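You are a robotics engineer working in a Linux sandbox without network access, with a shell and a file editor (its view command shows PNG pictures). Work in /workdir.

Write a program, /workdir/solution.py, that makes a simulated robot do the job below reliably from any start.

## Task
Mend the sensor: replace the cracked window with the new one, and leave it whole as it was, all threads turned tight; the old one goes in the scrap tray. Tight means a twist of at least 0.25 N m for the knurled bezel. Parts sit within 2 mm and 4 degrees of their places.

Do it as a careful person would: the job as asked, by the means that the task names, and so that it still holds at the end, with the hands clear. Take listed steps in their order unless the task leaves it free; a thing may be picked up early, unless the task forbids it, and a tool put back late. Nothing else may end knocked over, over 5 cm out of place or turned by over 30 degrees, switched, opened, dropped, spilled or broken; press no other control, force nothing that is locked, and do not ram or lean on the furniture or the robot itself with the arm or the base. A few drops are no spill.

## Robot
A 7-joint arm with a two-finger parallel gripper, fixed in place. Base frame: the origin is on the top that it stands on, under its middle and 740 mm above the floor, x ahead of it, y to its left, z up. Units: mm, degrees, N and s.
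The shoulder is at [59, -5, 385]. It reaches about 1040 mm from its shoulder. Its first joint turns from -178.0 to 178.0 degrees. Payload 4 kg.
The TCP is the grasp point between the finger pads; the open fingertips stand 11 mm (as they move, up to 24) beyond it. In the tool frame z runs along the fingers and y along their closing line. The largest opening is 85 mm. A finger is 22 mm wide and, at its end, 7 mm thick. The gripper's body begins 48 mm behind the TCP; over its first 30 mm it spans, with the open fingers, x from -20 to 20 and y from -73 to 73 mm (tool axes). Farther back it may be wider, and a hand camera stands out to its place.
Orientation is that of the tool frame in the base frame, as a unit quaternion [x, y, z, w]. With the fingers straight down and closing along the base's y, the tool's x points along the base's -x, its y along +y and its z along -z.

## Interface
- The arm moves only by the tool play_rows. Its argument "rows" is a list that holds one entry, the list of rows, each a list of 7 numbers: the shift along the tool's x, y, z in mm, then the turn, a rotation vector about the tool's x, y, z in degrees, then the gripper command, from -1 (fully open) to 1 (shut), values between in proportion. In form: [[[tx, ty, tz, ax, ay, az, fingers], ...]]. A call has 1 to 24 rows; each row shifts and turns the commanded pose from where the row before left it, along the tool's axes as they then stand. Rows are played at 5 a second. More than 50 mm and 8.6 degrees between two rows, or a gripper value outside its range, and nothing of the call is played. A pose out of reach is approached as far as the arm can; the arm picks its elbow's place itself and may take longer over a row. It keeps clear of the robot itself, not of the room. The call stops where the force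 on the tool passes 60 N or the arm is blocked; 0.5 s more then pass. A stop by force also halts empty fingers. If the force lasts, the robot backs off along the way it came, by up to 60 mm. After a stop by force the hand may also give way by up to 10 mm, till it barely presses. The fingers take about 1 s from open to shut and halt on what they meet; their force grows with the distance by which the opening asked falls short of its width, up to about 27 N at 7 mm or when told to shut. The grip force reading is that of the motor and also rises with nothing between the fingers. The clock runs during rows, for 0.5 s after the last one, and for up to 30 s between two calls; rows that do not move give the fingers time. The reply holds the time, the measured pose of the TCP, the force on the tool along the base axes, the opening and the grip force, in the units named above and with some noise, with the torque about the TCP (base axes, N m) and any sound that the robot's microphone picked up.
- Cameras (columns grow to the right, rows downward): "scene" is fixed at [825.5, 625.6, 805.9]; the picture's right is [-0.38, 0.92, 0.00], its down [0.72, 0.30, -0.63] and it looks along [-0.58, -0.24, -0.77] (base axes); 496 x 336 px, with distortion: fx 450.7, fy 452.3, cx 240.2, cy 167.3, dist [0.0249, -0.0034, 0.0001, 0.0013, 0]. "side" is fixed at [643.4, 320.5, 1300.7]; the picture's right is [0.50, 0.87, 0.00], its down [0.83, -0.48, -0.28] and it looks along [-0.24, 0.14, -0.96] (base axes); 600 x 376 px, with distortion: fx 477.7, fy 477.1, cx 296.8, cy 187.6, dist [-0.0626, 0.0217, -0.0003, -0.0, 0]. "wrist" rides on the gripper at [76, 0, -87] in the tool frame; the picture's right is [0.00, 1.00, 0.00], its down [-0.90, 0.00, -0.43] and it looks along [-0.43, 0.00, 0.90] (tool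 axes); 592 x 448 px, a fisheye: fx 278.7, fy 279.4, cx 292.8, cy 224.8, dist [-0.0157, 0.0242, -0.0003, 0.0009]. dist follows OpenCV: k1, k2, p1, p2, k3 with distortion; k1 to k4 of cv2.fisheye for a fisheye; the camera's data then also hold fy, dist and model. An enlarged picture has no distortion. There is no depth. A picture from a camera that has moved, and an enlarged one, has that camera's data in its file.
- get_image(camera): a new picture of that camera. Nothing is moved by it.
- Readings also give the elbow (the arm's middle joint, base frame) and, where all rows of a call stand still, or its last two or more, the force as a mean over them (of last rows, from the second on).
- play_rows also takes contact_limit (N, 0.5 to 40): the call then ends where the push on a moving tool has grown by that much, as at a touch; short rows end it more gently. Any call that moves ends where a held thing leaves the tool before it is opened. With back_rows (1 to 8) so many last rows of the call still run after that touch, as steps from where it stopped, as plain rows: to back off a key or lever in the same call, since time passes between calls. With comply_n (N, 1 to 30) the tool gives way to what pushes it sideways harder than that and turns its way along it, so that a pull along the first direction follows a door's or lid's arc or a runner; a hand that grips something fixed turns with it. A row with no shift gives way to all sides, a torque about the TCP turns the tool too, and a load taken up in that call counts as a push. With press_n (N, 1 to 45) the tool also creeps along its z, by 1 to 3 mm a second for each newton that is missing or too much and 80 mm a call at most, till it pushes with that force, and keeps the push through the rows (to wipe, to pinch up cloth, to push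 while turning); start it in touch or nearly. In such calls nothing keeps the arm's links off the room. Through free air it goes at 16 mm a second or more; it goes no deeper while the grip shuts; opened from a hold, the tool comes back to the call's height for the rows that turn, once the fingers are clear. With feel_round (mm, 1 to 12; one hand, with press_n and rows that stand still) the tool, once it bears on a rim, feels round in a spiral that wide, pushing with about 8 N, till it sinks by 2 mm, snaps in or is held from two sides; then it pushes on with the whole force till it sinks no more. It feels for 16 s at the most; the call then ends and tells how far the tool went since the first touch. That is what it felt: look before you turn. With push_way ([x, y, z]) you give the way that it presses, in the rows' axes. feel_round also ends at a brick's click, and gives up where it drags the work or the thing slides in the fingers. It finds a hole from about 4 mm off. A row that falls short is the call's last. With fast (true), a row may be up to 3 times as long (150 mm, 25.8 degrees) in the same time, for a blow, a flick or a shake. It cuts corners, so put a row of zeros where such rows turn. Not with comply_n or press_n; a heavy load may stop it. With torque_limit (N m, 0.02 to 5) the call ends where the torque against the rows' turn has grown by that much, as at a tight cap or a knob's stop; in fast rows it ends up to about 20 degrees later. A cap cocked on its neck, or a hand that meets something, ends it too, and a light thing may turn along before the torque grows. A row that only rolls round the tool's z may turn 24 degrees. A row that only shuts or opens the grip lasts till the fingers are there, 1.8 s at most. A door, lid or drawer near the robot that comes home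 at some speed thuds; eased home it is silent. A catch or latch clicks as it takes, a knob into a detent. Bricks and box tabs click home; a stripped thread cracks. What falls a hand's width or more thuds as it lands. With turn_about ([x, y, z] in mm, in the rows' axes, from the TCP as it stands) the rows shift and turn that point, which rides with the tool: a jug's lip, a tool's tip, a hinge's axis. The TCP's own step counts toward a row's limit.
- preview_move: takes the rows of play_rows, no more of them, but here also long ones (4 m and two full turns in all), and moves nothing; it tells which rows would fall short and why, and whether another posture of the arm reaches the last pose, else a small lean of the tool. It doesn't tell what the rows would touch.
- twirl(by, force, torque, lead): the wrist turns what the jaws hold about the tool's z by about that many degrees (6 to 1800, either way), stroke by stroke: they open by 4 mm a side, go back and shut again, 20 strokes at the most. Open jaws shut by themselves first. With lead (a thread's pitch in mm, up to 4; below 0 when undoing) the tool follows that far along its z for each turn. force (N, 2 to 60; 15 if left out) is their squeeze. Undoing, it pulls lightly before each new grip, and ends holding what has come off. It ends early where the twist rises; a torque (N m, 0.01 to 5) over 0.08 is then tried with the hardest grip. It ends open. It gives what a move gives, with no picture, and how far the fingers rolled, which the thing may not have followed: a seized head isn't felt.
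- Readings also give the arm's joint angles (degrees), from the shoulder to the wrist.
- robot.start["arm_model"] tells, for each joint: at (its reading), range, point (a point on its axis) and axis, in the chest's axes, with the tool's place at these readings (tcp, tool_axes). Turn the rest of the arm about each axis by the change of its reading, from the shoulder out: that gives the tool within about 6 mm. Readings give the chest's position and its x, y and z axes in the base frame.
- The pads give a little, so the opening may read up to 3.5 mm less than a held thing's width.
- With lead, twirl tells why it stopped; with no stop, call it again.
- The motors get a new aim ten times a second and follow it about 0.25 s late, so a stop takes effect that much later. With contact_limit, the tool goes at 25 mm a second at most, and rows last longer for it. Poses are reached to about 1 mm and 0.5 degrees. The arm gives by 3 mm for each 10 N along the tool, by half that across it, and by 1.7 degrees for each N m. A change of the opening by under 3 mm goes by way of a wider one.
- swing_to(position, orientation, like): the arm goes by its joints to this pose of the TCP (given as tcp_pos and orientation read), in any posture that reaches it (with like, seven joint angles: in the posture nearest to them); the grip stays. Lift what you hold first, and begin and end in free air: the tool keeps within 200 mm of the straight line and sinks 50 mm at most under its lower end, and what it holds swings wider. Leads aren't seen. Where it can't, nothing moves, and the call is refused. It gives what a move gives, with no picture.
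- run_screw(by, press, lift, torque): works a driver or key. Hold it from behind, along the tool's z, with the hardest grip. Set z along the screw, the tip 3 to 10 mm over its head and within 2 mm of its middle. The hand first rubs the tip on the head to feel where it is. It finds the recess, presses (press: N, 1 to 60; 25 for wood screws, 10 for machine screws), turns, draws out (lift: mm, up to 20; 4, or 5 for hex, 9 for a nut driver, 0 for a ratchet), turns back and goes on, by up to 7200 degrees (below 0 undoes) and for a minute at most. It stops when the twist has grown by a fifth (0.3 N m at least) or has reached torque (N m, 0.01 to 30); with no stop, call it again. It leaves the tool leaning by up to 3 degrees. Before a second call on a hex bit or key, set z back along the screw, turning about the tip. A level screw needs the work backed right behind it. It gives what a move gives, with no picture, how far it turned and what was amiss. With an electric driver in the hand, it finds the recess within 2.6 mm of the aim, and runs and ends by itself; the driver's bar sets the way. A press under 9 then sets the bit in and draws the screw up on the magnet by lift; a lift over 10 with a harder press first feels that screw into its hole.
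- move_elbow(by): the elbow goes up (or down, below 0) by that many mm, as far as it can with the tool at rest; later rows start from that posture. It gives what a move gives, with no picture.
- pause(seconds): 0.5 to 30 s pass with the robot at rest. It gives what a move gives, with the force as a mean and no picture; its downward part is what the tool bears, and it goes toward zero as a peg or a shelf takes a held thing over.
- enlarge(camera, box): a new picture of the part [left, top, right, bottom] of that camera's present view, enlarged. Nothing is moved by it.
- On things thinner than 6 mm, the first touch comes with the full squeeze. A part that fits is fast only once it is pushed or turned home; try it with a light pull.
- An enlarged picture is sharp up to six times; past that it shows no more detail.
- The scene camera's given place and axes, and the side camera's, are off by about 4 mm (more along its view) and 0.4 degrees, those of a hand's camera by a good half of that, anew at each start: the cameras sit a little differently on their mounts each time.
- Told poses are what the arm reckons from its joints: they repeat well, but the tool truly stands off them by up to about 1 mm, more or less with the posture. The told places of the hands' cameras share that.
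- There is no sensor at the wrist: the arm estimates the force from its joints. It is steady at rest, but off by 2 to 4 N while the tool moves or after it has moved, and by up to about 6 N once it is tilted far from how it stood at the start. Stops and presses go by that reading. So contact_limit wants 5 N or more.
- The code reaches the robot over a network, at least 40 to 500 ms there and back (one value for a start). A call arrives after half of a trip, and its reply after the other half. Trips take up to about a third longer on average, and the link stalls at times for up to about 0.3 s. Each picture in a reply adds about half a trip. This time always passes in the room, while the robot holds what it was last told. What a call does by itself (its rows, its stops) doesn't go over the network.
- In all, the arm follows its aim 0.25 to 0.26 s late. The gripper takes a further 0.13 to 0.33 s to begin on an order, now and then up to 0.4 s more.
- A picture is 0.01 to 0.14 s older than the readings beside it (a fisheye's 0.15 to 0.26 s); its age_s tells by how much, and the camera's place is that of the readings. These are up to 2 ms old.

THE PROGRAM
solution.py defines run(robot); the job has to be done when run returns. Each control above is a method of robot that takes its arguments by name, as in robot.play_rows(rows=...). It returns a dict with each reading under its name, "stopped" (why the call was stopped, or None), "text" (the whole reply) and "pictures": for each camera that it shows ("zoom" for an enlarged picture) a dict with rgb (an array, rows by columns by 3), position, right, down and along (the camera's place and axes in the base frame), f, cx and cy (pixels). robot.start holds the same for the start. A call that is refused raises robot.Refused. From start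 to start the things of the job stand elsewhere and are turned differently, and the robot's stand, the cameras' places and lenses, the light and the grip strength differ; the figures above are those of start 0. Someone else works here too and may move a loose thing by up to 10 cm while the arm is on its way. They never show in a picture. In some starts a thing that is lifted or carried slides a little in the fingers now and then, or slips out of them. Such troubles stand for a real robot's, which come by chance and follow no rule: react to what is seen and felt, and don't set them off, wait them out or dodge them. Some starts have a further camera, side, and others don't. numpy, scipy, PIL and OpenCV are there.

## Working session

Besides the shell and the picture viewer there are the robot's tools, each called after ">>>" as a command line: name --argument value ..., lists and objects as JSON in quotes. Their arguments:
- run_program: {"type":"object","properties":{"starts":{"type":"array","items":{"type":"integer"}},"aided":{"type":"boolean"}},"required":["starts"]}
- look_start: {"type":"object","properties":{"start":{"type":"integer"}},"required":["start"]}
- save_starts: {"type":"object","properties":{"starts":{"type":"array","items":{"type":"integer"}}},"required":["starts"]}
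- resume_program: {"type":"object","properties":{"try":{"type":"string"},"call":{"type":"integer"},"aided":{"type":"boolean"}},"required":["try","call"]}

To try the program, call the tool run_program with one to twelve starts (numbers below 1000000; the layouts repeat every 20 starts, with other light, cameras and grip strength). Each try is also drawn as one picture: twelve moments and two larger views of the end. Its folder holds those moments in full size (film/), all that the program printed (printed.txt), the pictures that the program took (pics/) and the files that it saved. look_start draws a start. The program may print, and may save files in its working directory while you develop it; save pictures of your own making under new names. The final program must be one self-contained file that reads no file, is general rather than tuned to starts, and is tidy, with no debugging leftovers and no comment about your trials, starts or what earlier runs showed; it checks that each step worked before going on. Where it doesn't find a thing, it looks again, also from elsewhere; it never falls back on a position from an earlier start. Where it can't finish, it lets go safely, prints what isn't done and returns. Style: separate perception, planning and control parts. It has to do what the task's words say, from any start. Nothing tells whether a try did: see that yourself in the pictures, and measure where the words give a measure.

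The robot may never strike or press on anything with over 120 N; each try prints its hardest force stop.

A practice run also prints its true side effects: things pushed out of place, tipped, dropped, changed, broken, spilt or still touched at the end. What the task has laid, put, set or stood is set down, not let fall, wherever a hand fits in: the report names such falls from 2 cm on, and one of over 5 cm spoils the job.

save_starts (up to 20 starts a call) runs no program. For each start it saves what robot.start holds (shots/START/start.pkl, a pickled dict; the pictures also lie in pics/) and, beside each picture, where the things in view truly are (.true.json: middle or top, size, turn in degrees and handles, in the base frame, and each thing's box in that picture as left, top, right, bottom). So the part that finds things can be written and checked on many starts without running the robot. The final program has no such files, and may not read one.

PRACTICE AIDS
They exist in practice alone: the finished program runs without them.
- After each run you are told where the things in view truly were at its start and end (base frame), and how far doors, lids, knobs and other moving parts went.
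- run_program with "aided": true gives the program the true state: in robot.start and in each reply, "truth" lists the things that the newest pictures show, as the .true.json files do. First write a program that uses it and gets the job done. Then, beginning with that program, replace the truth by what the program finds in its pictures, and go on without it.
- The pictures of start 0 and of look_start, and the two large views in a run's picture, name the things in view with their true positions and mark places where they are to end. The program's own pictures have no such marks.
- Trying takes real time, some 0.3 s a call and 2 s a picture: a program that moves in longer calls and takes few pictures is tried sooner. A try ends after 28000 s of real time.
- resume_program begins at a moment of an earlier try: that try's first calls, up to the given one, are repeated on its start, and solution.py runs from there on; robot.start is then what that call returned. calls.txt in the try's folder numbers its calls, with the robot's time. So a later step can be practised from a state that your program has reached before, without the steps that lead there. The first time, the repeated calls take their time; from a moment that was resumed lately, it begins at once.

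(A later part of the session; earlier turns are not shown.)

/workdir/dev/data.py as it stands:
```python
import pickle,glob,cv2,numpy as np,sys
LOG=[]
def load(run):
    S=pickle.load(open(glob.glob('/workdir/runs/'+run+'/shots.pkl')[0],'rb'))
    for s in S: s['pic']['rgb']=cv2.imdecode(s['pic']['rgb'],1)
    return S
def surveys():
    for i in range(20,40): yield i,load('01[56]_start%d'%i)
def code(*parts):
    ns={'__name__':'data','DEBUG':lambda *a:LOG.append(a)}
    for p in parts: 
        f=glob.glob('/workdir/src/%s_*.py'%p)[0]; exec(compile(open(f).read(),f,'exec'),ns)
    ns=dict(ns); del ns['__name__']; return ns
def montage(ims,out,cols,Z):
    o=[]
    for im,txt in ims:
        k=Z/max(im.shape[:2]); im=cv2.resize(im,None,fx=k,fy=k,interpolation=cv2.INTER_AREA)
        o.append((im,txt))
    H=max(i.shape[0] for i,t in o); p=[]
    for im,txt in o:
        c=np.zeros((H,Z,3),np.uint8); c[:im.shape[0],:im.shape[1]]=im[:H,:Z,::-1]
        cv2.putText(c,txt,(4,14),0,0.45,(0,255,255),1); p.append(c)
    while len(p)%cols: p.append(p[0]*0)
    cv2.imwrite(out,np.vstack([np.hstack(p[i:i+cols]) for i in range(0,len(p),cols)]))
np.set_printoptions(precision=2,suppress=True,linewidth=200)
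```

```bash
cd /workdir; cat src/c_planning.py src/d_control.py
```

```text
# ---------------------------------------------------------------------------
# Planning: reach, grasps, free places and routes
# ---------------------------------------------------------------------------

HOVER = 50.0
FINGER_ROOM = 18.0
TRAVEL_HEIGHTS = (140.0, 200.0, 260.0, 320.0)
LOOKOUT_HEIGHT = 340.0
LEAN_IN, LEAN_OUT = -30.0, 60.0


def posture(pose):
    """Joint angles that reach a pose with the elbow up, or None if it is out of reach."""
    wrist = pose.pos - pose.rot.apply(HAND_LENGTH * UP) - SHOULDER
    span = np.linalg.norm(wrist)
    if not 252 < span < 708:
        return None
    elbow = np.degrees(np.arccos((span ** 2 - UPPER_ARM ** 2 - FOREARM ** 2) / (2 * UPPER_ARM * FOREARM)))
    shoulder = np.degrees(np.arccos(wrist[2] / span)
                          - np.arccos((UPPER_ARM ** 2 + span ** 2 - FOREARM ** 2) / (2 * UPPER_ARM * span)))
    bend = 180 - shoulder - elbow - pose.lean
    joints = [azimuth(pose.pos), shoulder, 0, elbow, 0, bend, pose.roll]
    return [float(joint) for joint in joints] if abs(bend) < 112 else None


def within_reach(pose):
    """The pose, with the least change of lean that lets the arm reach it."""
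    for change in sorted(range(-60, 61, 3), key=abs):
        leaned = replace(pose, lean=pose.lean + change)
        if posture(leaned):
            return leaned
    raise Mishap("a place is out of reach")


def can_work_at(pose):
    return bool(posture(pose) and posture(pose.shifted(HOVER * UP)))


def hand_points(opening):
    """Points on the underside of the hand, in the tool's axes."""
    half, tip = opening / 2, fingertip(opening)
    finger = [(half, tip), (half + 7, tip), (half + 20, tip - 25), (min(half + 32, 73), -38), (68, -62)]
    return np.vstack([[(x, side * y, z) for y, z in finger for side in (1, -1) for x in (-11, 0, 11)],
                      [(x, y, -68) for x in (55, 80, 105) for y in (-25, 0, 25)],
                      circle(20, -48, 4), *(circle(46, z, 8) for z in (-100, -170, -240, -310))])


def grasp_pose(part, place, roll=0.0, lean=0.0):
    """The tool pose in which the fingers take a part across its width."""
    foot = lowest(part, place)
    level = min((0.0, TRAY_FLOOR, part.seat - part.height / 2), key=lambda z: abs(z - foot))
    rise = level - foot if abs(level - foot) < 2.0 or foot < 0 else 0.0
    depth = part.height / 2 - part.grip
    if lean or 8 < place.tilt < 172:
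        depth = max(depth, 5.0)
    along = Pose(place.centre, roll, lean).rot.apply(UP)
    tips = place.centre + rise * UP + depth * along
    tips[2] = max(tips[2], foot + rise + 1.5 + FINGER_HALF_WIDTH * abs(np.sin(np.radians(lean))))
    return Pose(tips - fingertip(part.width) * along, roll, lean)


def pose_for(held, centre, lean):
    """The tool pose that brings the middle of the held part to a point."""
    return Pose(centre - Pose(centre, 0.0, lean).rot.apply(held.centre), 0.0, lean)


def landing_pose(part, held, spot, lean):
    """The tool pose in which the held part, or else a fingertip, comes down on a spot."""
    pose = pose_for(held, spot, lean)
    corners = [(x, 0, fingertip(part.width)) for x in (FINGER_HALF_WIDTH, -FINGER_HALF_WIDTH)]
    low = min(lowest(part, Place(spot, pose.rot.apply(held.axis))), *(pose.pos + pose.rot.apply(corners))[:, 2])
    return pose.shifted((spot[2] - low) * UP)


def least_lean(part, held, spot):
    """The least lean with which the held part can be carried over a spot and set down on it."""
    for lean in sorted(range(-30, 49, 3), key=abs):
        pose = landing_pose(part, held, spot, lean)
        if posture(pose.shifted(-12 * UP)) and posture(pose.at_height(TRAVEL_HEIGHTS[0])):
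            return lean
    raise GiveUp(f"the place for the {part.name} is out of reach")


def upright_lean(held):
    """The lean of the tool at which the held part is upright."""
    return np.degrees(np.arctan2(held.axis[0], -held.axis[2]))


def resting_lean(held):
    """The lean at which the held part can be set down, upright if that can be reached."""
    lean = upright_lean(held)
    if not LEAN_IN - 12 < lean < LEAN_OUT + 12:
        lean = (lean - LEAN_IN) % 90 + LEAN_IN
    return 0.0 if abs(lean) < 3 else float(np.clip(lean, LEAN_IN, LEAN_OUT))


class Workspace:
    """A map of how high things stand on the table, and the plans that depend on it."""

    MARGINS = ((0, 20.0), (8, 4.0), (24, 1.0))  # distance kept and the cost of each point within it

    def __init__(self, tops, sensor, tray):
        self.sensor = sensor
        distance = flat_distance(MAP, sensor)
        self.tops = np.minimum(tops, np.select([distance < radius for radius, _ in SENSOR_TIERS],
                                               [top for _, top in SENSOR_TIERS], np.inf))
        if tray:
            self.tops[tray.margin(MAP) > -12] = TRAY_HEIGHT
            self.tops[tray.margin(MAP) > 12] = TRAY_FLOOR
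        self.layers = self._widened(self.tops)

    def _widened(self, tops):
        sizes = [2 * int(margin / MAP_STEP) + 1 for margin, _ in self.MARGINS]
        return [cv2.dilate(tops, cv2.getStructuringElement(cv2.MORPH_ELLIPSE, (size, size))) for size in sizes]

    def _without(self, part, place):
        own = flat_distance(MAP, place.centre) < part.width / 2 + 6
        return self._widened(np.where(own & (self.tops < 150), 0.0, self.tops))

    def mark(self, part, centre):
        covered = flat_distance(MAP, centre) < part.width / 2
        self.tops[covered] = np.maximum(self.tops[covered], part.height)
        self.layers = self._widened(self.tops)

    def crowding(self, pose, opening, layers=None):
        """How near the hand comes to things in a pose; zero if it is well clear."""
        points = pose.pos + pose.rot.apply(hand_points(opening))
        cells = ((points[:, :2] - MAP_CORNER) / MAP_STEP)[:, ::-1]
        return sum(cost * (sample(tops, cells, order=0) > np.maximum(points[:, 2], 0)).sum()
                   for tops, (_, cost) in zip(layers or self.layers, self.MARGINS))

    def is_open(self, part, pose, layers):
        """Whether the hand can take or leave a part in this pose."""
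        return can_work_at(pose) and not self.crowding(pose, part.width + FINGER_ROOM, layers)

    def grasp(self, part, place):
        """The reachable grasp of a part that keeps the hand clearest of other things."""
        if 8 < place.tilt < 172:
            across = bearing(place.axis) - azimuth(place.centre)
            turns = [(wrap(across + flip), lean) for flip in (0, 180) for lean in range(-10, 21, 5)]
        else:
            turns = [(roll, 0) for roll in range(-150, 151, 15)] + [(0, lean) for lean in range(-30, 61, 5)]
        layers = self._without(part, place)
        poses = [grasp_pose(part, place, roll, lean) for roll, lean in turns if abs(roll) < 170]
        poses = [pose for pose in poses if can_work_at(pose)
                 and self.crowding(pose.at_height(TRAVEL_HEIGHTS[0]), FULL_OPENING, layers) < 100]
        if not poses:
            raise Mishap(f"the hand cannot get at the {part.name}")
        return min(poses, key=lambda pose: self.crowding(pose, part.width + FINGER_ROOM, layers)
                   + 0.02 * abs(pose.roll) + (12 + 0.1 * abs(pose.lean)) * bool(pose.lean))

    def quarter_turn(self, part, place):
        """A grasp, and a lean to set down with, that tip a part toward upright where it lies; or None."""
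        outward = heading(azimuth(place.centre))
        facing = place.axis @ outward
        if lowest(part, place) > 3 or (place.tilt < 172 and abs(facing) < 0.985):
            return None
        way = -1 if facing < -0.5 else 1
        taken = replace(place, centre=place.centre + 3 * way * outward)
        poses = [grasp_pose(part, taken, 0.0, lean) for lean in (LEAN_IN, LEAN_OUT)[::way]]
        layers = self._without(part, place)[:1]
        if all(self.is_open(part, pose, layers) for pose in poses):
            return poses[0], poses[1].lean
        return None

    def free_spot(self, part, leans):
        """A clear spot, at best between the sensor and the base, where the hand can work with these leans."""
        room = ndimage.distance_transform_edt(self.tops == 0)[::2, ::2] * MAP_STEP
        spots, room = MAP[::2, ::2][room > 50], room[room > 50]
        best = self.sensor - 170 * heading(azimuth(self.sensor))
        spots = spots[np.argsort(flat_distance(spots, best) - 1.5 * np.minimum(room, 80))]
        for layers in (self.layers, self.layers[:-1]):
            for spot in spots:
                outward = heading(azimuth(spot))
                poses = (grasp_pose(part, Place(spot + shift * outward, UP), 0.0, lean)
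                         for lean in leans for shift in (-10, 10))
                if all(self.is_open(part, pose, layers) for pose in poses):
                    return spot
        raise Mishap(f"there is no free spot for the {part.name}")

    def route(self, start, goal):
        """Poses that lead from the start to the goal, as low as things on the way allow."""
        if flat_distance(start.pos, goal.pos) < 12 and abs(start.roll - goal.roll) < 20:
            if abs(start.lean - goal.lean) < 10 or abs(start.pos[2] - goal.pos[2]) < HOVER:
                return [goal]
        allowed = max(self.crowding(end, FULL_OPENING) for end in (start, goal))
        for height in TRAVEL_HEIGHTS:
            up, over = (within_reach(end.at_height(max(height, end.pos[2]))) for end in (start, goal))
            way = [blend(up, over, share) for share in np.linspace(0, 1, 25)]
            if all(self.crowding(pose, FULL_OPENING) <= min(allowed, 19) for pose in way):
                break
        return [up, over, goal]


# ---------------------------------------------------------------------------
# Control: the arm and the gripper
# ---------------------------------------------------------------------------

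class Arm:
    """Moves the tool to absolute poses and keeps the newest readings."""

    ROWS_PER_CALL = 24
    TOUCH_FORCE = 7.0

    def __init__(self, robot):
        self.robot = robot
        self.reading = robot.start
        self.fingers = -1.0
        self.held_width = None
        self._aim_at_measured()

    @property
    def pos(self):
        return np.array(self.reading["tcp_pos"], float)

    @property
    def rot(self):
        return Rotation.from_quat(self.reading["orientation"])

    @property
    def opening(self):
        return self.reading["grip_width"]

    def _aim_at_measured(self):
        local = Rotation.from_euler("z", -azimuth(self.pos), degrees=True) * self.rot
        along = local.apply(UP)
        lean = np.degrees(np.arctan2(along[0], -along[2]))
        roll = bearing((Rotation.from_euler("y", lean, degrees=True) * local).apply([1, 0, 0]))
        wrist = self.reading["joint angles"][6]
        self.aim = Pose(self.pos, wrist + wrap(roll - wrist), lean)
        self.sent_pos, self.sent_rot = self.pos, self.rot

    def _row_to(self, pose):
        """The row that leads from the sum of all earlier rows to a pose."""
        back = self.sent_rot.inv()
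        shift = back.apply(pose.pos - self.sent_pos).round(1)
        turn = (back * pose.rot).as_rotvec(degrees=True).round(1)
        if abs(turn[2]) > 8.0:
            turn[:2] = 0.0
        self.sent_pos = self.sent_pos + self.sent_rot.apply(shift)
        self.sent_rot = self.sent_rot * Rotation.from_rotvec(turn, degrees=True)
        self.aim = pose
        return [*shift.tolist(), *turn.tolist(), self.fingers]

    def _play(self, poses, **limits):
        """Play one row for each pose; give the reason if the arm stopped on the way."""
        for first in range(0, len(poses), self.ROWS_PER_CALL):
            start = self.aim
            rows = [self._row_to(pose) for pose in poses[first:first + self.ROWS_PER_CALL]]
            self.reading = self.robot.play_rows(rows=[rows], **limits)
            stopped = self.reading["stopped"]
            fell_short = "out of reach" in self.reading["text"]
            if stopped and "row's line" in stopped:
                way = self.aim.pos - start.pos
                self.aim = blend(start, self.aim, (self.pos - start.pos) @ way / max(way @ way, 1e-9))
                self.sent_pos = self.aim.pos
            elif stopped or fell_short:
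                self._aim_at_measured()
            if self.held_width and self.opening < self.held_width - 6:
                self.held_width = None
                raise Mishap("a part slipped out of the fingers")
            if fell_short:
                raise Mishap("a pose was out of reach")
            if stopped:
                return stopped
        return None

    @staticmethod
    def _line(start, goal, step, turn, eased=False):
        """Poses from the start to the goal, at most so many mm and degrees apart."""
        angle = (abs(goal.roll - start.roll) + abs(goal.lean - start.lean)
                 + 1.4 * abs(wrap(azimuth(goal.pos) - azimuth(start.pos))))
        rows = max(np.linalg.norm(goal.pos - start.pos) / step, angle / turn) * (1.5 if eased else 1)
        shares = np.linspace(0, 1, max(int(np.ceil(rows)), 1) + 1)[1:]
        if eased:
            shares = shares ** 2 * (3 - 2 * shares)
        return [blend(start, goal, share) for share in shares]

    def move(self, *goals):
        """Go through free air, straight from one pose to the next, and come to rest."""
        step = 25.0 if self.held_width else 40.0
        poses = [pose for start, goal in zip((self.aim, *goals), goals)
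                 for pose in self._line(start, goal, step, 7.5, eased=True)]
        stopped = self._play(poses + [goals[-1]])
        if stopped:
            raise Mishap(f"the arm was {stopped}")

    def feel(self, height, step=3.0, force=TOUCH_FORCE):
        """Go slowly up or down to a height; tell whether something was met on the way."""
        stopped = self._play(self._line(self.aim, self.aim.at_height(height), step, 4.0), contact_limit=force)
        held_back = not stopped and abs(self.pos[2] - height) > 2.5
        if held_back:
            self._play([self.aim.at_height(self.pos[2])])
        return bool(stopped or held_back)

    def roll_to(self, roll, pitch=0.0, turn=20.0, **limits):
        """Turn about the tool's axis, following a thread of this pitch; tell whether a limit ended it."""
        goal = replace(self.aim.shifted((roll - self.aim.roll) / 360 * pitch * UP), roll=roll)
        return bool(self._play([self.aim, *self._line(self.aim, goal, 5.0, turn), goal], **limits))

    def rest(self, rows):
        self._play([self.aim] * rows)

    def settle(self, tolerance=0.35):
        """Take out what the tool is off its aim at the end of a move."""
        for _ in range(4):
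            miss = self.pos - self.aim.pos
            if np.linalg.norm(miss * [1, 1, 0.5]) < tolerance:
                break
            self.sent_pos = self.sent_pos + 0.7 * miss
            self.rest(1)

    def swing(self, goal, joints):
        """Go to a pose by the joints, into the posture nearest to the given one."""
        try:
            self.reading = self.robot.swing_to(position=goal.pos.tolist(), like=joints,
                                               orientation=goal.rot.as_quat().tolist())
            self._aim_at_measured()
        except self.robot.Refused:
            pass
        self.move(goal)

    def raise_elbow(self):
        """Bring the elbow back up if rolling the wrist has swung it aside."""
        if abs(self.reading["joint angles"][2]) > 20:
            self.reading = self.robot.move_elbow(by=300.0)

    def twists(self, count):
        """So many readings, at rest, of the torque about the upright."""
        return np.array([self.robot.pause(seconds=0.5)["torque"][2] for _ in range(count)])

    def open(self, width=FULL_OPENING):
        self.held_width = None
        self.fingers = float(np.clip(1 - 2 * width / FULL_OPENING, -1, 1))
        self.rest(2)

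    def shut_on(self, width):
        """Shut the fingers with full force on something of this width."""
        self.fingers = 1.0
        self.rest(3)
        if not -4.0 < self.opening - width < 2.5:
            self.open(width + FINGER_ROOM)
            raise Mishap("the fingers did not get hold of the part")
        self.held_width = width
```

```bash
cd /workdir; cat src/e_job.py
```

```text
# ---------------------------------------------------------------------------
# The job: finding things
# ---------------------------------------------------------------------------

class Scout:
    """Moves the hand camera about and keeps track of where things are."""

    def __init__(self, arm, eyes):
        self.arm, self.eyes = arm, eyes
        self.sensor = self.tray = self.space = None
        self.places = {}

    def travel(self, goal):
        self.arm.move(*(self.space.route(self.arm.aim, goal) if self.space else [goal]))
        self.arm.raise_elbow()

    def seat_of(self, part):
        return Place(point(self.sensor, part.seat), UP)

    def find_sensor(self):
        """Find the sensor in the pictures at hand, or else from other lookouts, and go over it."""
        self.arm.move(self.arm.aim.at_height(LOOKOUT_HEIGHT + 40))
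        for direction in (None, 20, 80, -40, -100):
            if direction is not None:
                lookout = Pose(point(SHOULDER + 450 * heading(direction), LOOKOUT_HEIGHT))
                self.arm.swing(lookout, posture(lookout))
            for camera in ["wrist", *self.eyes.fixed_cameras]:
                head = self._pick_out(HEAD, camera, self.eyes.wide(camera), 2)
                if head:
                    self.sensor = head.centre
                    lookout = Pose(point(self.sensor, LOOKOUT_HEIGHT))
                    self.arm.swing(lookout, posture(lookout))
                    return
        raise GiveUp("the sensor was not found")

    def measure_sensor(self):
        """Learn how the hand camera sits by looking at the sensor from three sides, then find its axis."""
        self.arm.open()
        self.sensor = self._sight_sensor(80, 120)[1]
        self.sensor, disagreement = self.eyes.calibrate([self._sight_sensor(32, roll) for roll in (120, 0, -120)])
        DEBUG("CAL", self.sensor, self.eyes.mount_error, disagreement)
        if disagreement > 2.0:
            raise Mishap("the views of the sensor disagree")
        self.sensor = self._sight_sensor(32, 0)[1]
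        self.places.update({part: self.seat_of(part) for part in (BEZEL, SEAL, OLD_WINDOW)})

    def _sight_sensor(self, height, roll):
        """Look at the closed sensor from so high over it; give the tool's turn and the bezel's middle."""
        self.travel(Pose(point(self.sensor, HEAD.seat + height), roll))
        head = self.eyes.measure(HEAD, self.seat_of(HEAD))
        if head is None:
            raise Mishap("the bezel was not recognised from close by")
        return self.arm.rot, head.centre

    def survey(self, wanted=None, tries=1, over=None):
        """Look over the table from high up: map it, find the tray and look for a wanted part."""
        self.travel(within_reach(Pose(point(self.sensor if over is None else over, LOOKOUT_HEIGHT), -90.0)))
        self.arm.open()
        views, trays = [], []
        for roll, cameras in ((-90, ["wrist"]), (0, ["wrist"]), (90, ["wrist", *self.eyes.fixed_cameras])):
            self.arm.roll_to(roll)
            for camera in cameras:
                views.append(self.eyes.wide(camera))
                trays.append(find_tray(views[-1]))
                if wanted and wanted not in self.places:
                    self._note(wanted, self._pick_out(wanted, camera, views[-1], tries))
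        self.tray = next(filter(None, trays), None)
        self.space = Workspace(height_limits(views), self.sensor, self.tray)

    def lookouts(self):
        """Places to look from: over the sensor first, then round it."""
        direction = azimuth(self.sensor)
        return [self.sensor] + [SHOULDER + reach * heading(direction + side)
                                for reach, side in ((620, 0), (450, -35), (450, 35), (300, 0))]

    def _note(self, part, place):
        if place:
            self.places[part] = place
        else:
            self.places.pop(part, None)

    def _is_twin(self, part, centre):
        """Whether the other window is known to be at this point."""
        twin = self.places.get({WINDOW: OLD_WINDOW, OLD_WINDOW: WINDOW}.get(part))
        return twin is not None and np.linalg.norm(twin.centre - centre) < 25

    def _pick_out(self, part, camera, view, tries):
        """Enlarge the likeliest places in a wide view until one shows the part."""
        likely = [centre for _, centre in sorted(likely_places(part, view), key=lambda entry: -entry[0])
                  if not self._is_twin(part, centre)]
        for centre in likely[:tries]:
            place, close = self.eyes.sight(part, Place(centre - part.height / 2 * UP, UP), camera)
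            if place and self._is_real(part, place, close):
                return place
        return None

    def _is_real(self, part, place, view):
        """Tell the part from a printed picture of it, and one window from the other."""
        if part is HEAD:
            seal = view.colours_at(place.centre + circle(14, 10.5, 24)) == BLUE
            return place.tilt < 6 and abs(place.centre[2] - part.seat) < 25 and seal.mean() > 0.25
        around = view.colours_at(place.centre + circle(part.width / 2 + 20, 0, 24))
        if not np.isin(around, (TABLE, ORANGE)).any() and flat_distance(place.centre, self.sensor) > 80:
            return False
        if lowest(part, place) < -25 or self._is_twin(part, place.centre):
            return False
        return not part.reversible or place.tilt > 15 or part in windows_like(place, view)

    def search(self, part):
        """Find a part whose place is not known."""
        self.survey(part)
        for roll in (90, 0, -90):
            if part not in self.places:
                self.travel(Pose(point(self.sensor, TRAVEL_HEIGHTS[1]), roll))
                place, view = self.eyes.sight(part, self.seat_of(part))
                on_sensor = place and self._is_real(part, place, view)
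                self._note(part, place if on_sensor else self._pick_out(part, "wrist", self.eyes.wide(), 2))
        for over in self.lookouts():
            if part not in self.places:
                self.survey(part, 3, over)
        if part not in self.places:
            raise GiveUp(f"the {part.name} was not found")

    def inspect(self, part):
        """Bring the open hand over a part and measure its place from there."""
        for _ in range(6):
            if part not in self.places:
                self.search(part)
            near = self.places.pop(part)
            self.travel(self.space.grasp(part, near).shifted(HOVER * UP))
            if self.arm.opening < part.width + FINGER_ROOM - 3:
                self.arm.open(part.width + FINGER_ROOM)
            place, view = self.eyes.sight(part, near)
            if place and self._is_real(part, place, view):
                self.places[part] = place
                if np.linalg.norm(place.centre - near.centre) < 12:
                    return place
        raise Mishap(f"the {part.name} was not recognised from close by")

    def see_tray(self):
        """Look where the tray is now."""
        for camera in ["wrist", *self.eyes.fixed_cameras]:
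            self.tray = find_tray(self.eyes.wide(camera))
            if self.tray:
                return self.tray
        for over in self.lookouts():
            self.travel(Pose(point(over, TRAVEL_HEIGHTS[-1])))
            self.tray = find_tray(self.eyes.wide())
            if self.tray:
                return self.tray
        raise GiveUp("the scrap tray was not found")

    def is_seated(self, part, rise=0.0, slack=2.0):
        """Look whether a part sits square on the sensor, so much above its final place."""
        seat = Place(point(self.sensor, part.seat + rise), UP)
        for roll in (0, 60):
            self.travel(grasp_pose(part, seat, roll).shifted(35 * UP))
            place = self.eyes.measure(part, seat)
            DEBUG("SEATED", part.name, place and place.centre - seat.centre, place and place.tilt)
            if (place and place.tilt < 4 and flat_distance(place.centre, seat.centre) < 2.5
                    and abs(place.centre[2] - seat.centre[2]) < slack):
                return True
        return False


# ---------------------------------------------------------------------------
# The job: handling the parts
# ---------------------------------------------------------------------------

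class Fitter:
    """Carries out the steps of the repair, and mends what goes wrong in them."""

    STROKE = 142.0
    MOST_MISHAPS = 14

    def __init__(self, robot):
        self.arm = Arm(robot)
        self.eyes = Eyes(robot, self.arm)
        self.scout = Scout(self.arm, self.eyes)
        self.part = self.held = None
        self.mishaps = 0

    def persist(self, step, *args):
        """Repeat a step until it works."""
        while True:
            try:
                return step(*args)
            except Mishap as mishap:
                self.recover(mishap)

    def recover(self, mishap):
        """Empty the hand, back off and map the table anew."""
        self.mishaps += 1
        if self.mishaps > self.MOST_MISHAPS:
            raise GiveUp(str(mishap))
        print(f"Trying again, as {mishap}.")
        self.persist(self.let_go)
        if self.scout.space:
            self.persist(self.scout.survey, self.part)

    def let_go(self):
        """Set down what the hand carries, or else open it, and lift it clear."""
        if self.held and self.arm.held_width:
            self.arm.move(self.arm.aim.shifted(25 * UP))
            self.park()
            return
        self.held = None
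        if self.arm.held_width:
            self.arm.open(self.arm.held_width + FINGER_ROOM)
        if self.arm.pos[2] < TRAVEL_HEIGHTS[1]:
            self.arm.move(within_reach(self.arm.aim.shifted(HOVER * UP)))

    def grip(self, part, place, grasp):
        """Take hold of a part from above and lift it off."""
        self.scout.travel(grasp.shifted(HOVER * UP))
        self.arm.open(part.width + FINGER_ROOM)
        self.arm.settle(0.7)
        if self.arm.feel(grasp.pos[2], step=5.0):
            if self.arm.pos[2] - grasp.pos[2] > part.height - part.grip - 3:
                raise Mishap(f"the fingers met something beside the {part.name}")
            self.arm.move(self.arm.aim.shifted(1.5 * UP))
        self.arm.shut_on(part.width)
        back = self.arm.rot.inv()
        held = Place(back.apply(place.centre - self.arm.pos) * [1, 0, 1], back.apply(place.axis))
        if not self.lift_off(part, held):
            raise Mishap(f"the {part.name} did not come up")

    def lift_off(self, part, held):
        """Pull lightly on the gripped part; tell whether it came."""
        self.part, start = part, self.arm.aim
        place = self.scout.places.pop(part)
        if self.arm.feel(start.pos[2] + 10, force=9.0):
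            self.arm.move(start)
            self.scout.places[part] = place
            return False
        self.held = held
        return True

    def release(self):
        """Open the fingers on the part that has been set down, and note its place."""
        pos, rot = self.arm.pos, self.arm.rot
        self.scout.places[self.part] = Place(pos + rot.apply(self.held.centre), rot.apply(self.held.axis))
        self.held = None
        self.withdraw(self.part)

    def withdraw(self, part):
        self.arm.open(part.width + FINGER_ROOM)
        self.arm.move(self.arm.aim.shifted(35 * UP))

    def set_down(self, spot, lean):
        """Lower the held part onto a spot until it touches, and let go."""
        self.scout.travel(landing_pose(self.part, self.held, spot, lean).shifted(40 * UP))
        self.held = self.eyes.in_hand(self.part, self.held) or self.held
        landing = landing_pose(self.part, self.held, spot, lean).pos[2]
        self.scout.space.mark(self.part, spot)
        touched = self.arm.feel(landing + 6, step=5.0) or self.arm.feel(landing - 12, step=2.0)
        DEBUG("DOWN", self.part.name, self.held.centre, self.held.axis, touched, self.arm.pos[2] - landing)
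        if not touched or self.arm.pos[2] > landing + 7:
            raise Mishap(f"the {self.part.name} did not come down where it should")
        self.release()

    def park(self, for_tipping=False):
        """Set the held part on a free spot; if wanted, on one with room to tip it upright afterwards."""
        lean = resting_lean(self.held)
        upright = abs(lean - upright_lean(self.held)) < 20
        leans = (LEAN_OUT, LEAN_IN, 0.0) if for_tipping and not upright else (lean, 0.0)
        self.set_down(self.scout.space.free_spot(self.part, leans), lean)

    def pick_up(self, part, place):
        """Lift a part from wherever it is."""
        if part is BEZEL and place.tilt < 8 and flat_distance(place.centre, self.scout.sensor) < 3:
            self.unscrew(place.centre[2] - part.seat)
        else:
            self.grip(part, place, self.scout.space.grasp(part, place))

    def take_off(self, part):
        """See to it that a part is off the sensor and lies on the table."""
        for _ in range(3):
            place = self.scout.inspect(part)
            if lowest(part, place) < 2.5:
                return
            self.pick_up(part, place)
            self.park()
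        raise Mishap(f"the {part.name} did not stay on the table")

    def stand_up(self, part):
        """Get a part to stand upright on the table, within a plain grasp; give its place and that grasp."""
        for _ in range(6):
            place = self.scout.inspect(part)
            grasp = self.scout.space.grasp(part, place)
            if place.tilt < 8 and lowest(part, place) < 2.5 and not grasp.lean:
                return place, grasp
            turn = self.scout.space.quarter_turn(part, place)
            if turn:
                self.tip_over(part, place, *turn)
            else:
                self.pick_up(part, place)
                self.park(for_tipping=True)
        raise Mishap(f"the {part.name} would not stand upright")

    def tip_over(self, part, place, grasp, lean):
        """Lift a part with one lean of the hand and put it back with another."""
        spot = point(place.centre, 0.0)
        self.grip(part, place, grasp)
        self.arm.move(grasp.shifted(30 * UP), landing_pose(part, self.held, spot, lean).shifted(40 * UP))
        self.set_down(spot, lean)

    def regrip_bezel(self, rise, roll):
        """Take a fresh hold of the bezel, which stands so high on its thread."""
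        self.arm.open(BEZEL.width + FINGER_ROOM)
        grasp = grasp_pose(BEZEL, self.scout.seat_of(BEZEL), self.arm.aim.roll).shifted(rise * UP)
        self.arm.move(grasp.at_height(self.arm.aim.pos[2]))
        self.arm.roll_to(roll)
        if self.arm.feel(grasp.pos[2], step=5.0):
            raise Mishap("the fingers met something beside the bezel")
        self.arm.settle(0.6)
        self.arm.shut_on(BEZEL.width)

    def unscrew(self, rise):
        """Undo the bezel stroke by stroke until a light pull lifts it off."""
        held = Place((fingertip(BEZEL.width) + BEZEL.grip - BEZEL.height / 2) * UP, -UP)
        rise = 0.0 if rise < 1.0 else min(rise, THREAD_LENGTH)
        for _ in range(8):
            self.regrip_bezel(rise, -self.STROKE)
            if self.arm.roll_to(self.STROKE, THREAD_PITCH, turn=14.0):
                raise Mishap("the bezel would not turn")
            rise = min(rise + 2 * self.STROKE / 360 * THREAD_PITCH, THREAD_LENGTH)
            if rise == THREAD_LENGTH and self.lift_off(BEZEL, held):
                return
        raise GiveUp("the bezel does not come off")

    def scrap(self):
        """See to it that the cracked window lies in the tray."""
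        for _ in range(3):
            place = self.scout.inspect(OLD_WINDOW)
            if lowest(OLD_WINDOW, place) < TRAY_FLOOR + 4 and self.scout.see_tray().margin(place.centre) > 10:
                return
            tray = self.scout.tray or self.scout.see_tray()
            self.grip(OLD_WINDOW, place, self.scout.space.grasp(OLD_WINDOW, place))
            for _ in range(4):
                spot = point(tray.centre, TRAY_FLOOR)
                lean = least_lean(OLD_WINDOW, self.held, spot)
                self.scout.travel(landing_pose(OLD_WINDOW, self.held, spot, lean).at_height(TRAVEL_HEIGHTS[0]))
                tray = self.scout.see_tray()
                if flat_distance(tray.centre, spot) < 6:
                    break
            self.set_down(spot, lean)
        raise Mishap("the cracked window did not stay in the tray")

    def insert(self, part, rise):
        """Bring a part over the sensor and ease it down until it is so much above its final place."""
        self.grip(part, *self.stand_up(part))
        seat = point(self.scout.sensor, part.seat + rise)
        above = seat + (24.0 if part is BEZEL else 12.0) * UP
        self.scout.travel(pose_for(self.held, above + 12 * UP, 0.0))
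        for nudge in [np.zeros(3), *circle(1.0, 0.0, 3), *-circle(1.5, 0.0, 3)]:
            self.held, lean = self.check_hold()
            start, home = pose_for(self.held, above + nudge, lean), pose_for(self.held, seat, lean).pos[2]
            self.arm.move(start)
            for height in (home + 7, home - 6):
                self.arm.settle()
                if self.arm.feel(height, step=1.5):
                    break
            DEBUG("INSERT", part.name, self.held.centre, self.held.axis, self.arm.pos[:2] - start.pos[:2], self.arm.pos[2] - home)
            if self.arm.pos[2] < home + 1.5:
                self.release()
                return
            self.arm.move(start)
        raise Mishap(f"the {part.name} did not go into its place")

    def check_hold(self):
        """Look how the part sits in the fingers; give that and the lean that sets it square."""
        held = self.eyes.in_hand(self.part, self.held)
        if held is None:
            raise Mishap(f"the {self.part.name} was not recognised in the fingers")
        self.held, lean = held, upright_lean(held)
        grip = held.centre[2] + self.part.height / 2 - fingertip(self.part.width)
        if abs(lean) > 12 or abs(held.axis[1]) > 0.07 or abs(held.centre[0]) > 8 or grip < self.part.grip - 3.5:
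            raise Mishap(f"the {self.part.name} has shifted in the fingers")
        return held, lean if abs(lean) > 2.5 else 0.0

    def assemble(self):
        """Stack the new window, the seal ring and the bezel, going back where a lower one is upset."""
        stack = [WINDOW, SEAL, BEZEL]
        done = 0
        while done < len(stack):
            try:
                self.put_on(stack[done])
                done += 1
            except Mishap as mishap:
                self.recover(mishap)
                self.persist(self.take_off, stack[done])
                while done and not self.persist(self.scout.is_seated, stack[done - 1]):
                    done -= 1
                    self.persist(self.take_off, stack[done])

    def put_on(self, part):
        """Bring a part into its final place and look whether it sits there."""
        rise = THREAD_LENGTH if part is BEZEL else 0.0
        self.insert(part, rise)
        if not self.scout.is_seated(part, rise):
            raise Mishap(f"the {part.name} does not sit square")
        if part is BEZEL:
            self.run_down()
            if not self.scout.is_seated(HEAD, slack=1.2):
                raise Mishap("the bezel binds above its seat")

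    def run_down(self):
        """Turn the bezel down its thread until the twist begins to rise."""
        rise = THREAD_LENGTH
        for _ in range(7):
            self.regrip_bezel(rise, self.STROKE)
            self.arm.move(self.arm.aim.shifted(-0.5 * UP))
            met = self.arm.roll_to(-self.STROKE, THREAD_PITCH, turn=14.0, torque_limit=1.2 * TIGHT)
            rise = max(rise - (self.STROKE - self.arm.aim.roll) / 360 * THREAD_PITCH, 0.0)
            DEBUG("RUN", met, self.arm.aim.roll, rise)
            if met and rise < 0.3:
                break
        self.withdraw(BEZEL)

    def tighten(self):
        """Turn the seated bezel on briskly until the pads slip on it, then measure the twist it bears."""
        self.scout.travel(grasp_pose(BEZEL, self.scout.seat_of(BEZEL)).shifted(35 * UP))
        for _ in range(3):
            for _ in range(3):
                self.regrip_bezel(0.0, self.STROKE / 2)
                self.arm.roll_to(-self.STROKE / 2, turn=16.0, torque_limit=6 * TIGHT)
            twist = self.twist_borne()
            DEBUG("TWIST", twist)
            if twist > TIGHT + TWIST_NOISE:
                self.withdraw(BEZEL)
                print(f"The bezel bears a twist of {twist:.2f} N m.")
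                return
        raise GiveUp(f"the bezel was only shown to bear {twist:.2f} N m")

    def twist_borne(self):
        """Strain the gripped bezel over one ridge of its knurl, let go, and give the twist that it took."""
        readings = []
        for _ in range(8):
            self.arm.roll_to(self.arm.aim.roll - 3.0)
            readings.extend(self.arm.twists(3))
        self.arm.open(BEZEL.width + FINGER_ROOM)
        return np.percentile(np.abs(readings - self.arm.twists(5).mean()), 90)

    def stand_clear(self):
        self.arm.open()
        self.scout.travel(within_reach(self.arm.aim.at_height(max(TRAVEL_HEIGHTS[1], self.arm.aim.pos[2]))))

    def steps(self):
        return [("find the sensor", self.scout.find_sensor),
                ("find the new window", self.scout.search, WINDOW),
                ("measure the sensor", self.scout.measure_sensor),
                ("take off the bezel", self.take_off, BEZEL),
                ("take off the seal ring", self.take_off, SEAL),
                ("put the cracked window in the tray", self.scrap),
                ("put on the new window, the seal ring and the bezel", self.assemble),
                ("turn the bezel tight", self.tighten),
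                ("check that the cracked window is still in the tray", self.scrap),
                ("lift the hand clear", self.stand_clear)]


def run(robot):
    fitter = Fitter(robot)
    steps = fitter.steps()
    try:
        while steps:
            fitter.persist(*steps[0][1:])
            DEBUG("DONE", steps[0][0])
            steps.pop(0)
        print("The window is replaced, the bezel is tight and the old window lies in the tray.")
    except (GiveUp, robot.Refused) as reason:
        print(f"Stopped, as {reason}. Not done: {'; '.join(step[0] for step in steps)}.")
        try:
            fitter.let_go()
        except (Mishap, robot.Refused) as trouble:
            print(f"The hand could not be cleared, as {trouble}.")
```

```bash
cd /workdir; cat dev/rec.py; cat dev/tr.sh; dev/tr.sh 028_start56 100 130 170
```

```text
import pickle as _pickle, traceback as _tb, builtins as _bi
_R=None
np.set_printoptions(suppress=True)
def DEBUG(*a):
    t=' '.join(str(np.round(x,2)) if isinstance(x,(np.ndarray,float)) else str(x) for x in a)
    if _R: _R.trace.append('   # '+t+(' | '+_R.true() if a[0] in ('DONE','SEATED') else ''))
def print(*a):
    _bi.print('[%d]'%_R.n,*a); _R.trace.append('   # PRINT '+' '.join(map(str,a)))
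class Rec:
    """Development wrapper: records pictures, calls and (if aided) the truth; the program never sees the truth."""
    def __init__(s,robot):
        s._r=robot; s.start=robot.start; s.Refused=robot.Refused; s.shots=[]; s.truth={}; s.last=robot.start; s.n=0; s.trace=[]; s._note(robot.start,'start',{})
    def true(s): return ' '.join('%s%s/%d/%d'%(n[:4],[int(v) for v in t['centre']],t['yaw'],t['tilt']) for n,t in s.truth.items() if n in ('new window','seal ring','knurled bezel','cracked window','scrap tray'))
    def _note(s,r,name,kw):
        for t in r.pop('truth',[]): s.truth[t['name']]=t
        tag='>'.join(f.name for f in _tb.extract_stack()[:-2] if f.name not in ('<module>','_run_module_as_main','_run_code','<genexpr>','<listcomp>','run','persist','_play','call'))
        if 'tcp_pos' in r and name not in ('get_image','enlarge'):
            s.last=r
            ex=[l[:130] for l in r['text'].split('\n') if not any(l.startswith(k) for k in ('t:','tcp_pos','orient','ft_f','mean f','torque','grip','joint','elbow','chest'))]
            s.trace.append('%d %s t%s %s F%s T%s w%s/%s j%s %s %s'%(s.n,tag,r['t'],r['tcp_pos'],r['ft_force'],r['torque'][2],r['grip_width'],r['gripper_force'],[int(j) for j in r['joint angles']],ex or '',s.true()))
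            ex=[e for e in ex if 'as much as was asked' not in e and 'torque grew' not in e and name not in ('move_elbow',) and not (name=='twirl' and e.startswith(('fingers','strokes','stopped: the twist')))]
            if ex: _bi.print('[%d] !!'%s.n,tag,ex)
        for cam,p in r.get('pictures',{}).items():
            q=dict(p); q['rgb']=cv2.imencode('.png',np.asarray(p['rgb']))[1]
            s.trace.append('%d %s PIC %d %s'%(s.n,tag,len(s.shots),kw.get('camera','')))
            s.shots.append(dict(n=s.n,tag='>'.join(tag.split('>')[-3:-1]),cam=cam,src=kw.get('camera',cam),pic=q,tcp=s.last['tcp_pos'],quat=s.last['orientation'],w=s.last['grip_width'],truth=dict(s.truth)))
    def __getattr__(s,name):
        def call(**kw):
            r=getattr(s._r,name)(**kw); s.n+=1; s._note(r,name,kw); return r
        return call
    def save(s):
        _pickle.dump(s.shots,open('shots.pkl','wb')); open('trace.txt','w').write('\n'.join(s.trace)+'\n')
_run=run
def run(robot):
    global _R
    _R=Rec(robot)
    try: _run(_R)
    finally: _R.save()
#!/bin/bash
# tr.sh run from to [width]
awk -v a=$2 -v b=$3 '/^[0-9]/{n=$1} n>=a&&n<=b' /workdir/runs/$1/trace.txt | sed -E 's/ (new |seal|knur|crac|scra)\[.*//; s/^([0-9]+) [a-z_>]*>([a-z_]+>[a-z_]+) /\1 \2 /; s/, /,/g' | cut -c1-${4:-170}
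100 set_down>feel t199.9 [800.9,139.8,37.5] F[-1.3,0.3,3.7] T0.07 w34.1/36.9 j[11,79,4,32,-4,59,1] ["stopped in row 7: the force on the tool changed by as much as was ask
   # DOWN cracked window [ 0.15 -0.68 23.43] [ 0.01  0.02 -1.  ] True -0.04
101 open>rest t201.3 [799.9,139.4,37.3] F[-1.5,-0.9,2.1] T0.1 w52.3/0.1 j[11,79,4,33,-4,58,1] 
102 withdraw>move t202.5 [800.2,139.5,72.5] F[-1.3,-0.9,0.0] T0.09 w52.3/0.1 j[11,76,4,33,-4,61,1] 
103 travel>move t203.7 [801.3,140.5,82.6] F[-0.5,-0.7,-0.5] T0.13 w52.3/0.0 j[11,74,2,35,-3,59,8] 
104 sight>close PIC 25 wrist
   # fit cracked window [804.3  141.23  10.82] [-0.02 -0.01  1.  ] 0.8 0.92
105 see_tray>wide PIC 26 wrist
   # DONE put the cracked window in the tray |
106 travel>move t210.1 [353.5,276.0,81.8] F[-0.2,-1.4,1.6] T0.18 w52.3/0.1 j[43,44,0,115,-1,20,-13] 
107 travel>move t210.9 [353.5,276.0,82.1] F[-0.8,-1.5,0.8] T0.17 w52.3/0.0 j[43,44,0,115,-1,20,-13] 
108 sight>close PIC 27 wrist
   # fit new window [353.52 274.03   7.82] [-0.01  0.01  1.  ] 0.84 0.78
109 travel>move t213.2 [352.7,273.8,81.7] F[-0.7,-0.9,0.6] T0.06 w52.3/0.0 j[41,44,-2,115,4,19,-4] 
110 open>rest t214.2 [352.6,273.8,81.6] F[-0.8,-0.8,0.6] T0.06 w52.3/0.0 j[41,44,-2,115,4,19,-4] 
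111 settle>rest t215.0 [353.8,273.1,81.7] F[-1.4,0.1,0.6] T0.09 w52.3/0.1 j[40,44,-2,115,4,19,-4] 
112 settle>rest t215.8 [353.2,274.7,80.5] F[-1.5,0.0,0.1] T0.14 w52.3/0.1 j[41,44,-2,115,4,19,-4] 
113 settle>rest t216.6 [354.4,273.9,80.7] F[-1.2,-0.5,0.8] T0.15 w52.3/0.1 j[40,44,-2,115,4,19,-4] 
114 settle>rest t217.4 [352.6,273.7,80.5] F[-1.2,-0.9,0.9] T0.12 w52.3/0.0 j[41,44,-2,115,4,19,-4] 
115 grip>feel t220.3 [353.1,274.5,30.7] F[0.6,-1.2,1.3] T0.04 w52.3/0.0 j[41,51,-1,115,5,12,-4] 
116 shut_on>rest t222.3 [352.8,274.3,30.4] F[0.7,-0.8,0.9] T0.02 w0.0/29.6 j[41,51,-1,115,5,12,-4] 
117 open>rest t224.1 [352.7,274.2,30.5] F[-0.1,-0.8,1.5] T0.08 w52.1/0.1 j[41,51,-1,115,5,12,-4] 
   # PRINT Trying again,as the fingers did not get hold of the part.
118 let_go>move t225.3 [353.4,273.8,81.3] F[0.0,-1.7,-0.2] T0.14 w52.1/0.0 j[41,44,-2,115,4,19,-4] 
119 travel>move t230.7 [534.9,196.2,325.9] F[-1.5,-0.2,0.1] T0.1 w52.1/0.2 j[38,32,26,79,-14,71,-71] 
120 travel>move t232.5 [548.7,190.3,339.8] F[-0.1,-1.4,-0.2] T0.19 w52.1/0.1 j[37,33,28,75,-15,74,-77] 
121 travel>raise_elbow t233.8 [548.8,190.4,340.0] F[0.1,-0.7,0.3] T0.21 w52.1/0.0 j[32,32,19,75,-10,74,-81] ['out of reach,approached as far as the arm can: row 1']
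122 open>rest t235.6 [548.7,190.4,339.9] F[-0.1,-0.8,0.3] T0.22 w84.7/0.1 j[32,32,19,75,-10,74,-81] 
123 survey>roll_to t236.8 [548.7,190.4,339.9] F[-0.1,-0.9,0.4] T0.23 w84.7/0.2 j[32,32,19,75,-10,74,-81] 
124 survey>wide PIC 28 wrist
125 survey>roll_to t239.3 [549.0,189.9,340.0] F[0.0,-2.2,0.3] T0.14 w84.7/0.0 j[-6,43,-55,73,34,80,-25] 
126 survey>wide PIC 29 wrist
127 survey>roll_to t242.0 [549.5,190.4,339.3] F[-2.2,-1.9,0.1] T0.12 w84.7/0.2 j[-11,52,-75,73,50,89,54] 
128 survey>wide PIC 30 wrist
129 survey>wide PIC 31 scene
130 survey>wide PIC 32 side
```

```bash
cd /workdir; python3 dev/dig.py 028 | cut -c1-400; cat dev/ov.py | head -40; cat dev/show.py
```

```text
2 grip 22 F6 j2 78 cal 0.2 dn b-0.6 s-0.9 c-0.9 in n+0.1 s+0.0 b-0.2 run -100/0.0 tw -105 -108 -109 0.33 | 3/p4:sensor 0.48 1.00 4/p5:sensor 0.19 1.00
46 grip 41 F5 j2 77 cal 0.2 dn b-0.1 s-0.6 c+0.3 in n-0.3 s-0.8 b-0.3 run -113/0.0 tw -107 -107 -108 0.42 |
54 grip 32 F8 j2 73 cal 0.2 dn b-0.0 s-0.7 c-0.8 in n+0.5 s+0.1 b+0.1 run -97/0.0 tw -109 -109 -110 0.43 | 3/p4:sensor 0.59 1.00
55 grip 43 F7 j2 87 cal 0.3 dn s-0.6 c-0.7 b-0.2 b-0.5 b-0.9 in n-0.4 s-0.8 b-0.3 run 92/4.3 -55/0.0 tw 171 170 168 0.52 |
56 grip 37 F6 j2 82 cal 0.3 dn b-0.1 s-0.9 c-0.0 b-0.7 b+0.4 b+0.2 in n-0.3 s-0.6 b-0.3 run -97/0.0 tw 3 2 1 0.47 |
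57 grip 40 F5 j2 77 cal 0.1 dn b+0.1 s+0.9 c-0.7 n-1.2 in n+0.2 s-0.1 b+0.2 run -100/0.0 tw 154 154 153 0.53 | 160:seat seal [0.33, 0.87, 1.36, 0.49]
58 grip 44 F5 j2 79 cal 0.3 dn b-0.3 s-0.4 c+0.0 in n+0.3 s+0.2 b-0.5 run 25/2.8 -119/1.7 -4/0.0 tw -114 -114 -115 0.55 |
59 grip 31 F5 j2 71 cal 0.2 dn b-0.7 s-0.5 c-0.5 s-1.3 in n+0.1 s-0.5 b+0.3 run -107/0.0 tw -111 -112 -113 0.29 | 3/p4:sensor 0.55 1.00 131/p30:seal 0.48 0.00 131/p30:seal 0.52 0.00
# ov.py cols size run:pic ... : overlay the logged fits on their pictures
from data import *
import re
globals().update(code('a','b'))
PARTS={'sensor':HEAD,'bezel':BEZEL,'seal':SEAL,'new':WINDOW,'cracked':OLD_WINDOW}
num=lambda s:[float(x) for x in re.findall(r'-?\d+\.?\d*',s)]
_c={}
def shot(run,i):
    if run not in _c:
        _c.clear(); _c[run]=load(run)
    S=_c[run]; err=np.zeros(3); fits=[]; cur=None
    for l in open(glob.glob('/workdir/runs/'+run)[0]+'/trace.txt'):
        if ' PIC ' in l:
            cur=int(l.split(' PIC ')[1].split()[0])
            if cur>i: break
        if '# CAL' in l and cur<i: err=np.array(num(l)[3:6])
        if '# fit' in l and cur==i: v=num(l); fits.append((PARTS[l.split()[2]],Place(np.array(v[:3]),unit(np.array(v[3:6])))))
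    s=S[i]; wide=[w for w in S[:i+1] if w['cam']==s['src']][-1]
    return View(s['pic'],Rotation.from_quat(s['quat']).apply(err) if s['src']=='wrist' else 0.,View(wide['pic']).table_tint),fits,s
def draw(view,fits,crop=True):
    im=view.rgb.astype(np.uint8).copy()
    for (part,place),col in zip(fits,[(255,255,0),(0,255,255),(255,0,255)]):
        pts,_,_=outline(part,place,view,2.5)
        for q in view.project(place.centre+pts): cv2.circle(im,tuple(int(round(v*16)) for v in q),20,col,-1,cv2.LINE_AA,4)
    if crop and fits:
        c=view.project(fits[0][1].centre).astype(int); h=int(view.scale(fits[0][1].centre)*38); im=im[max(c[1]-h,0):c[1]+h,max(c[0]-h,0):c[0]+h]
    return im
if __name__=='__main__':
    ims=[]
    for a in sys.argv[3:]:
        r,i=a.split(':'); r=r.replace('_','_start'); v,f,_=shot(r,int(i.rstrip('w'))); ims.append((draw(v,f,not i.endswith('w')),a))
    montage(ims,'/workdir/dev/t.png',int(sys.argv[1]),int(sys.argv[2]))
import sys,pickle,cv2,numpy as np
# show.py run out cols size idx...
S=pickle.load(open(sys.argv[1]+'/shots.pkl','rb')); out=sys.argv[2]; cols=int(sys.argv[3]); Z=int(sys.argv[4])
idx=[]
for a in sys.argv[5:]:
    if '-' in a: p,q=a.split('-'); idx+=list(range(int(p),min(int(q)+1,len(S))))
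    else: idx.append(int(a))
o=[]
for i in idx:
    s=S[i]; im=cv2.imdecode(s['pic']['rgb'],1)[...,::-1]; k=Z/max(im.shape[:2]); im=cv2.resize(im,None,fx=k,fy=k,interpolation=cv2.INTER_AREA)
    c=np.zeros((Z,Z,3),np.uint8); c[:im.shape[0],:im.shape[1]]=im[:Z,:Z]
    cv2.putText(c,'%d [%d] %s'%(i,s['n'],s['tag']),(4,14),0,0.45,(0,255,255),1); o.append(c)
while len(o)%cols: o.append(o[0]*0)
cv2.imwrite(out,np.vstack([np.hstack(o[i:i+cols]) for i in range(0,len(o),cols)]))
```

```bash
cd /workdir; grep -E '^(107|109|114|115|116|119|125|131|132|133|134|135) ' runs/028_start56/trace.txt | grep -oE '^[0-9]+|new \[[^ ]* [^ ]* [^ ]*' | paste -sd' ' ; dev/tr.sh 028_start59 175 260 150 | grep -E 'twist|TWIST|tighten>roll' | cut -c1-120 | tail -50
```

```text
107 new [355, 274, 8]/-174/0 109 new [355, 274, 8]/-174/0 114 new [355, 274, 8]/-174/0 115 new [301, 291, 8]/-172/0 116 new [301, 291, 8]/-172/0 119 new [301, 291, 8]/-172/0 125 new [301, 291, 8]/-172/0 131 new [301, 291, 8]/-172/0 132 new [301, 291, 8]/-172/0 133 new [301, 291, 8]/-172/0 134 135 new [301, 291, 8]/-172/0
250 tighten>roll_to t513.9 [499.0,91.8,93.4] F[-4.0,0.2,3.1] T0.77 w53.6/29.9 j[14,45,4,106,-6,28,-63] 
256 tighten>roll_to t526.9 [499.6,91.1,92.6] F[-2.9,0.1,0.4] T0.51 w53.2/30.8 j[15,45,5,106,-8,28,-61] 
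```

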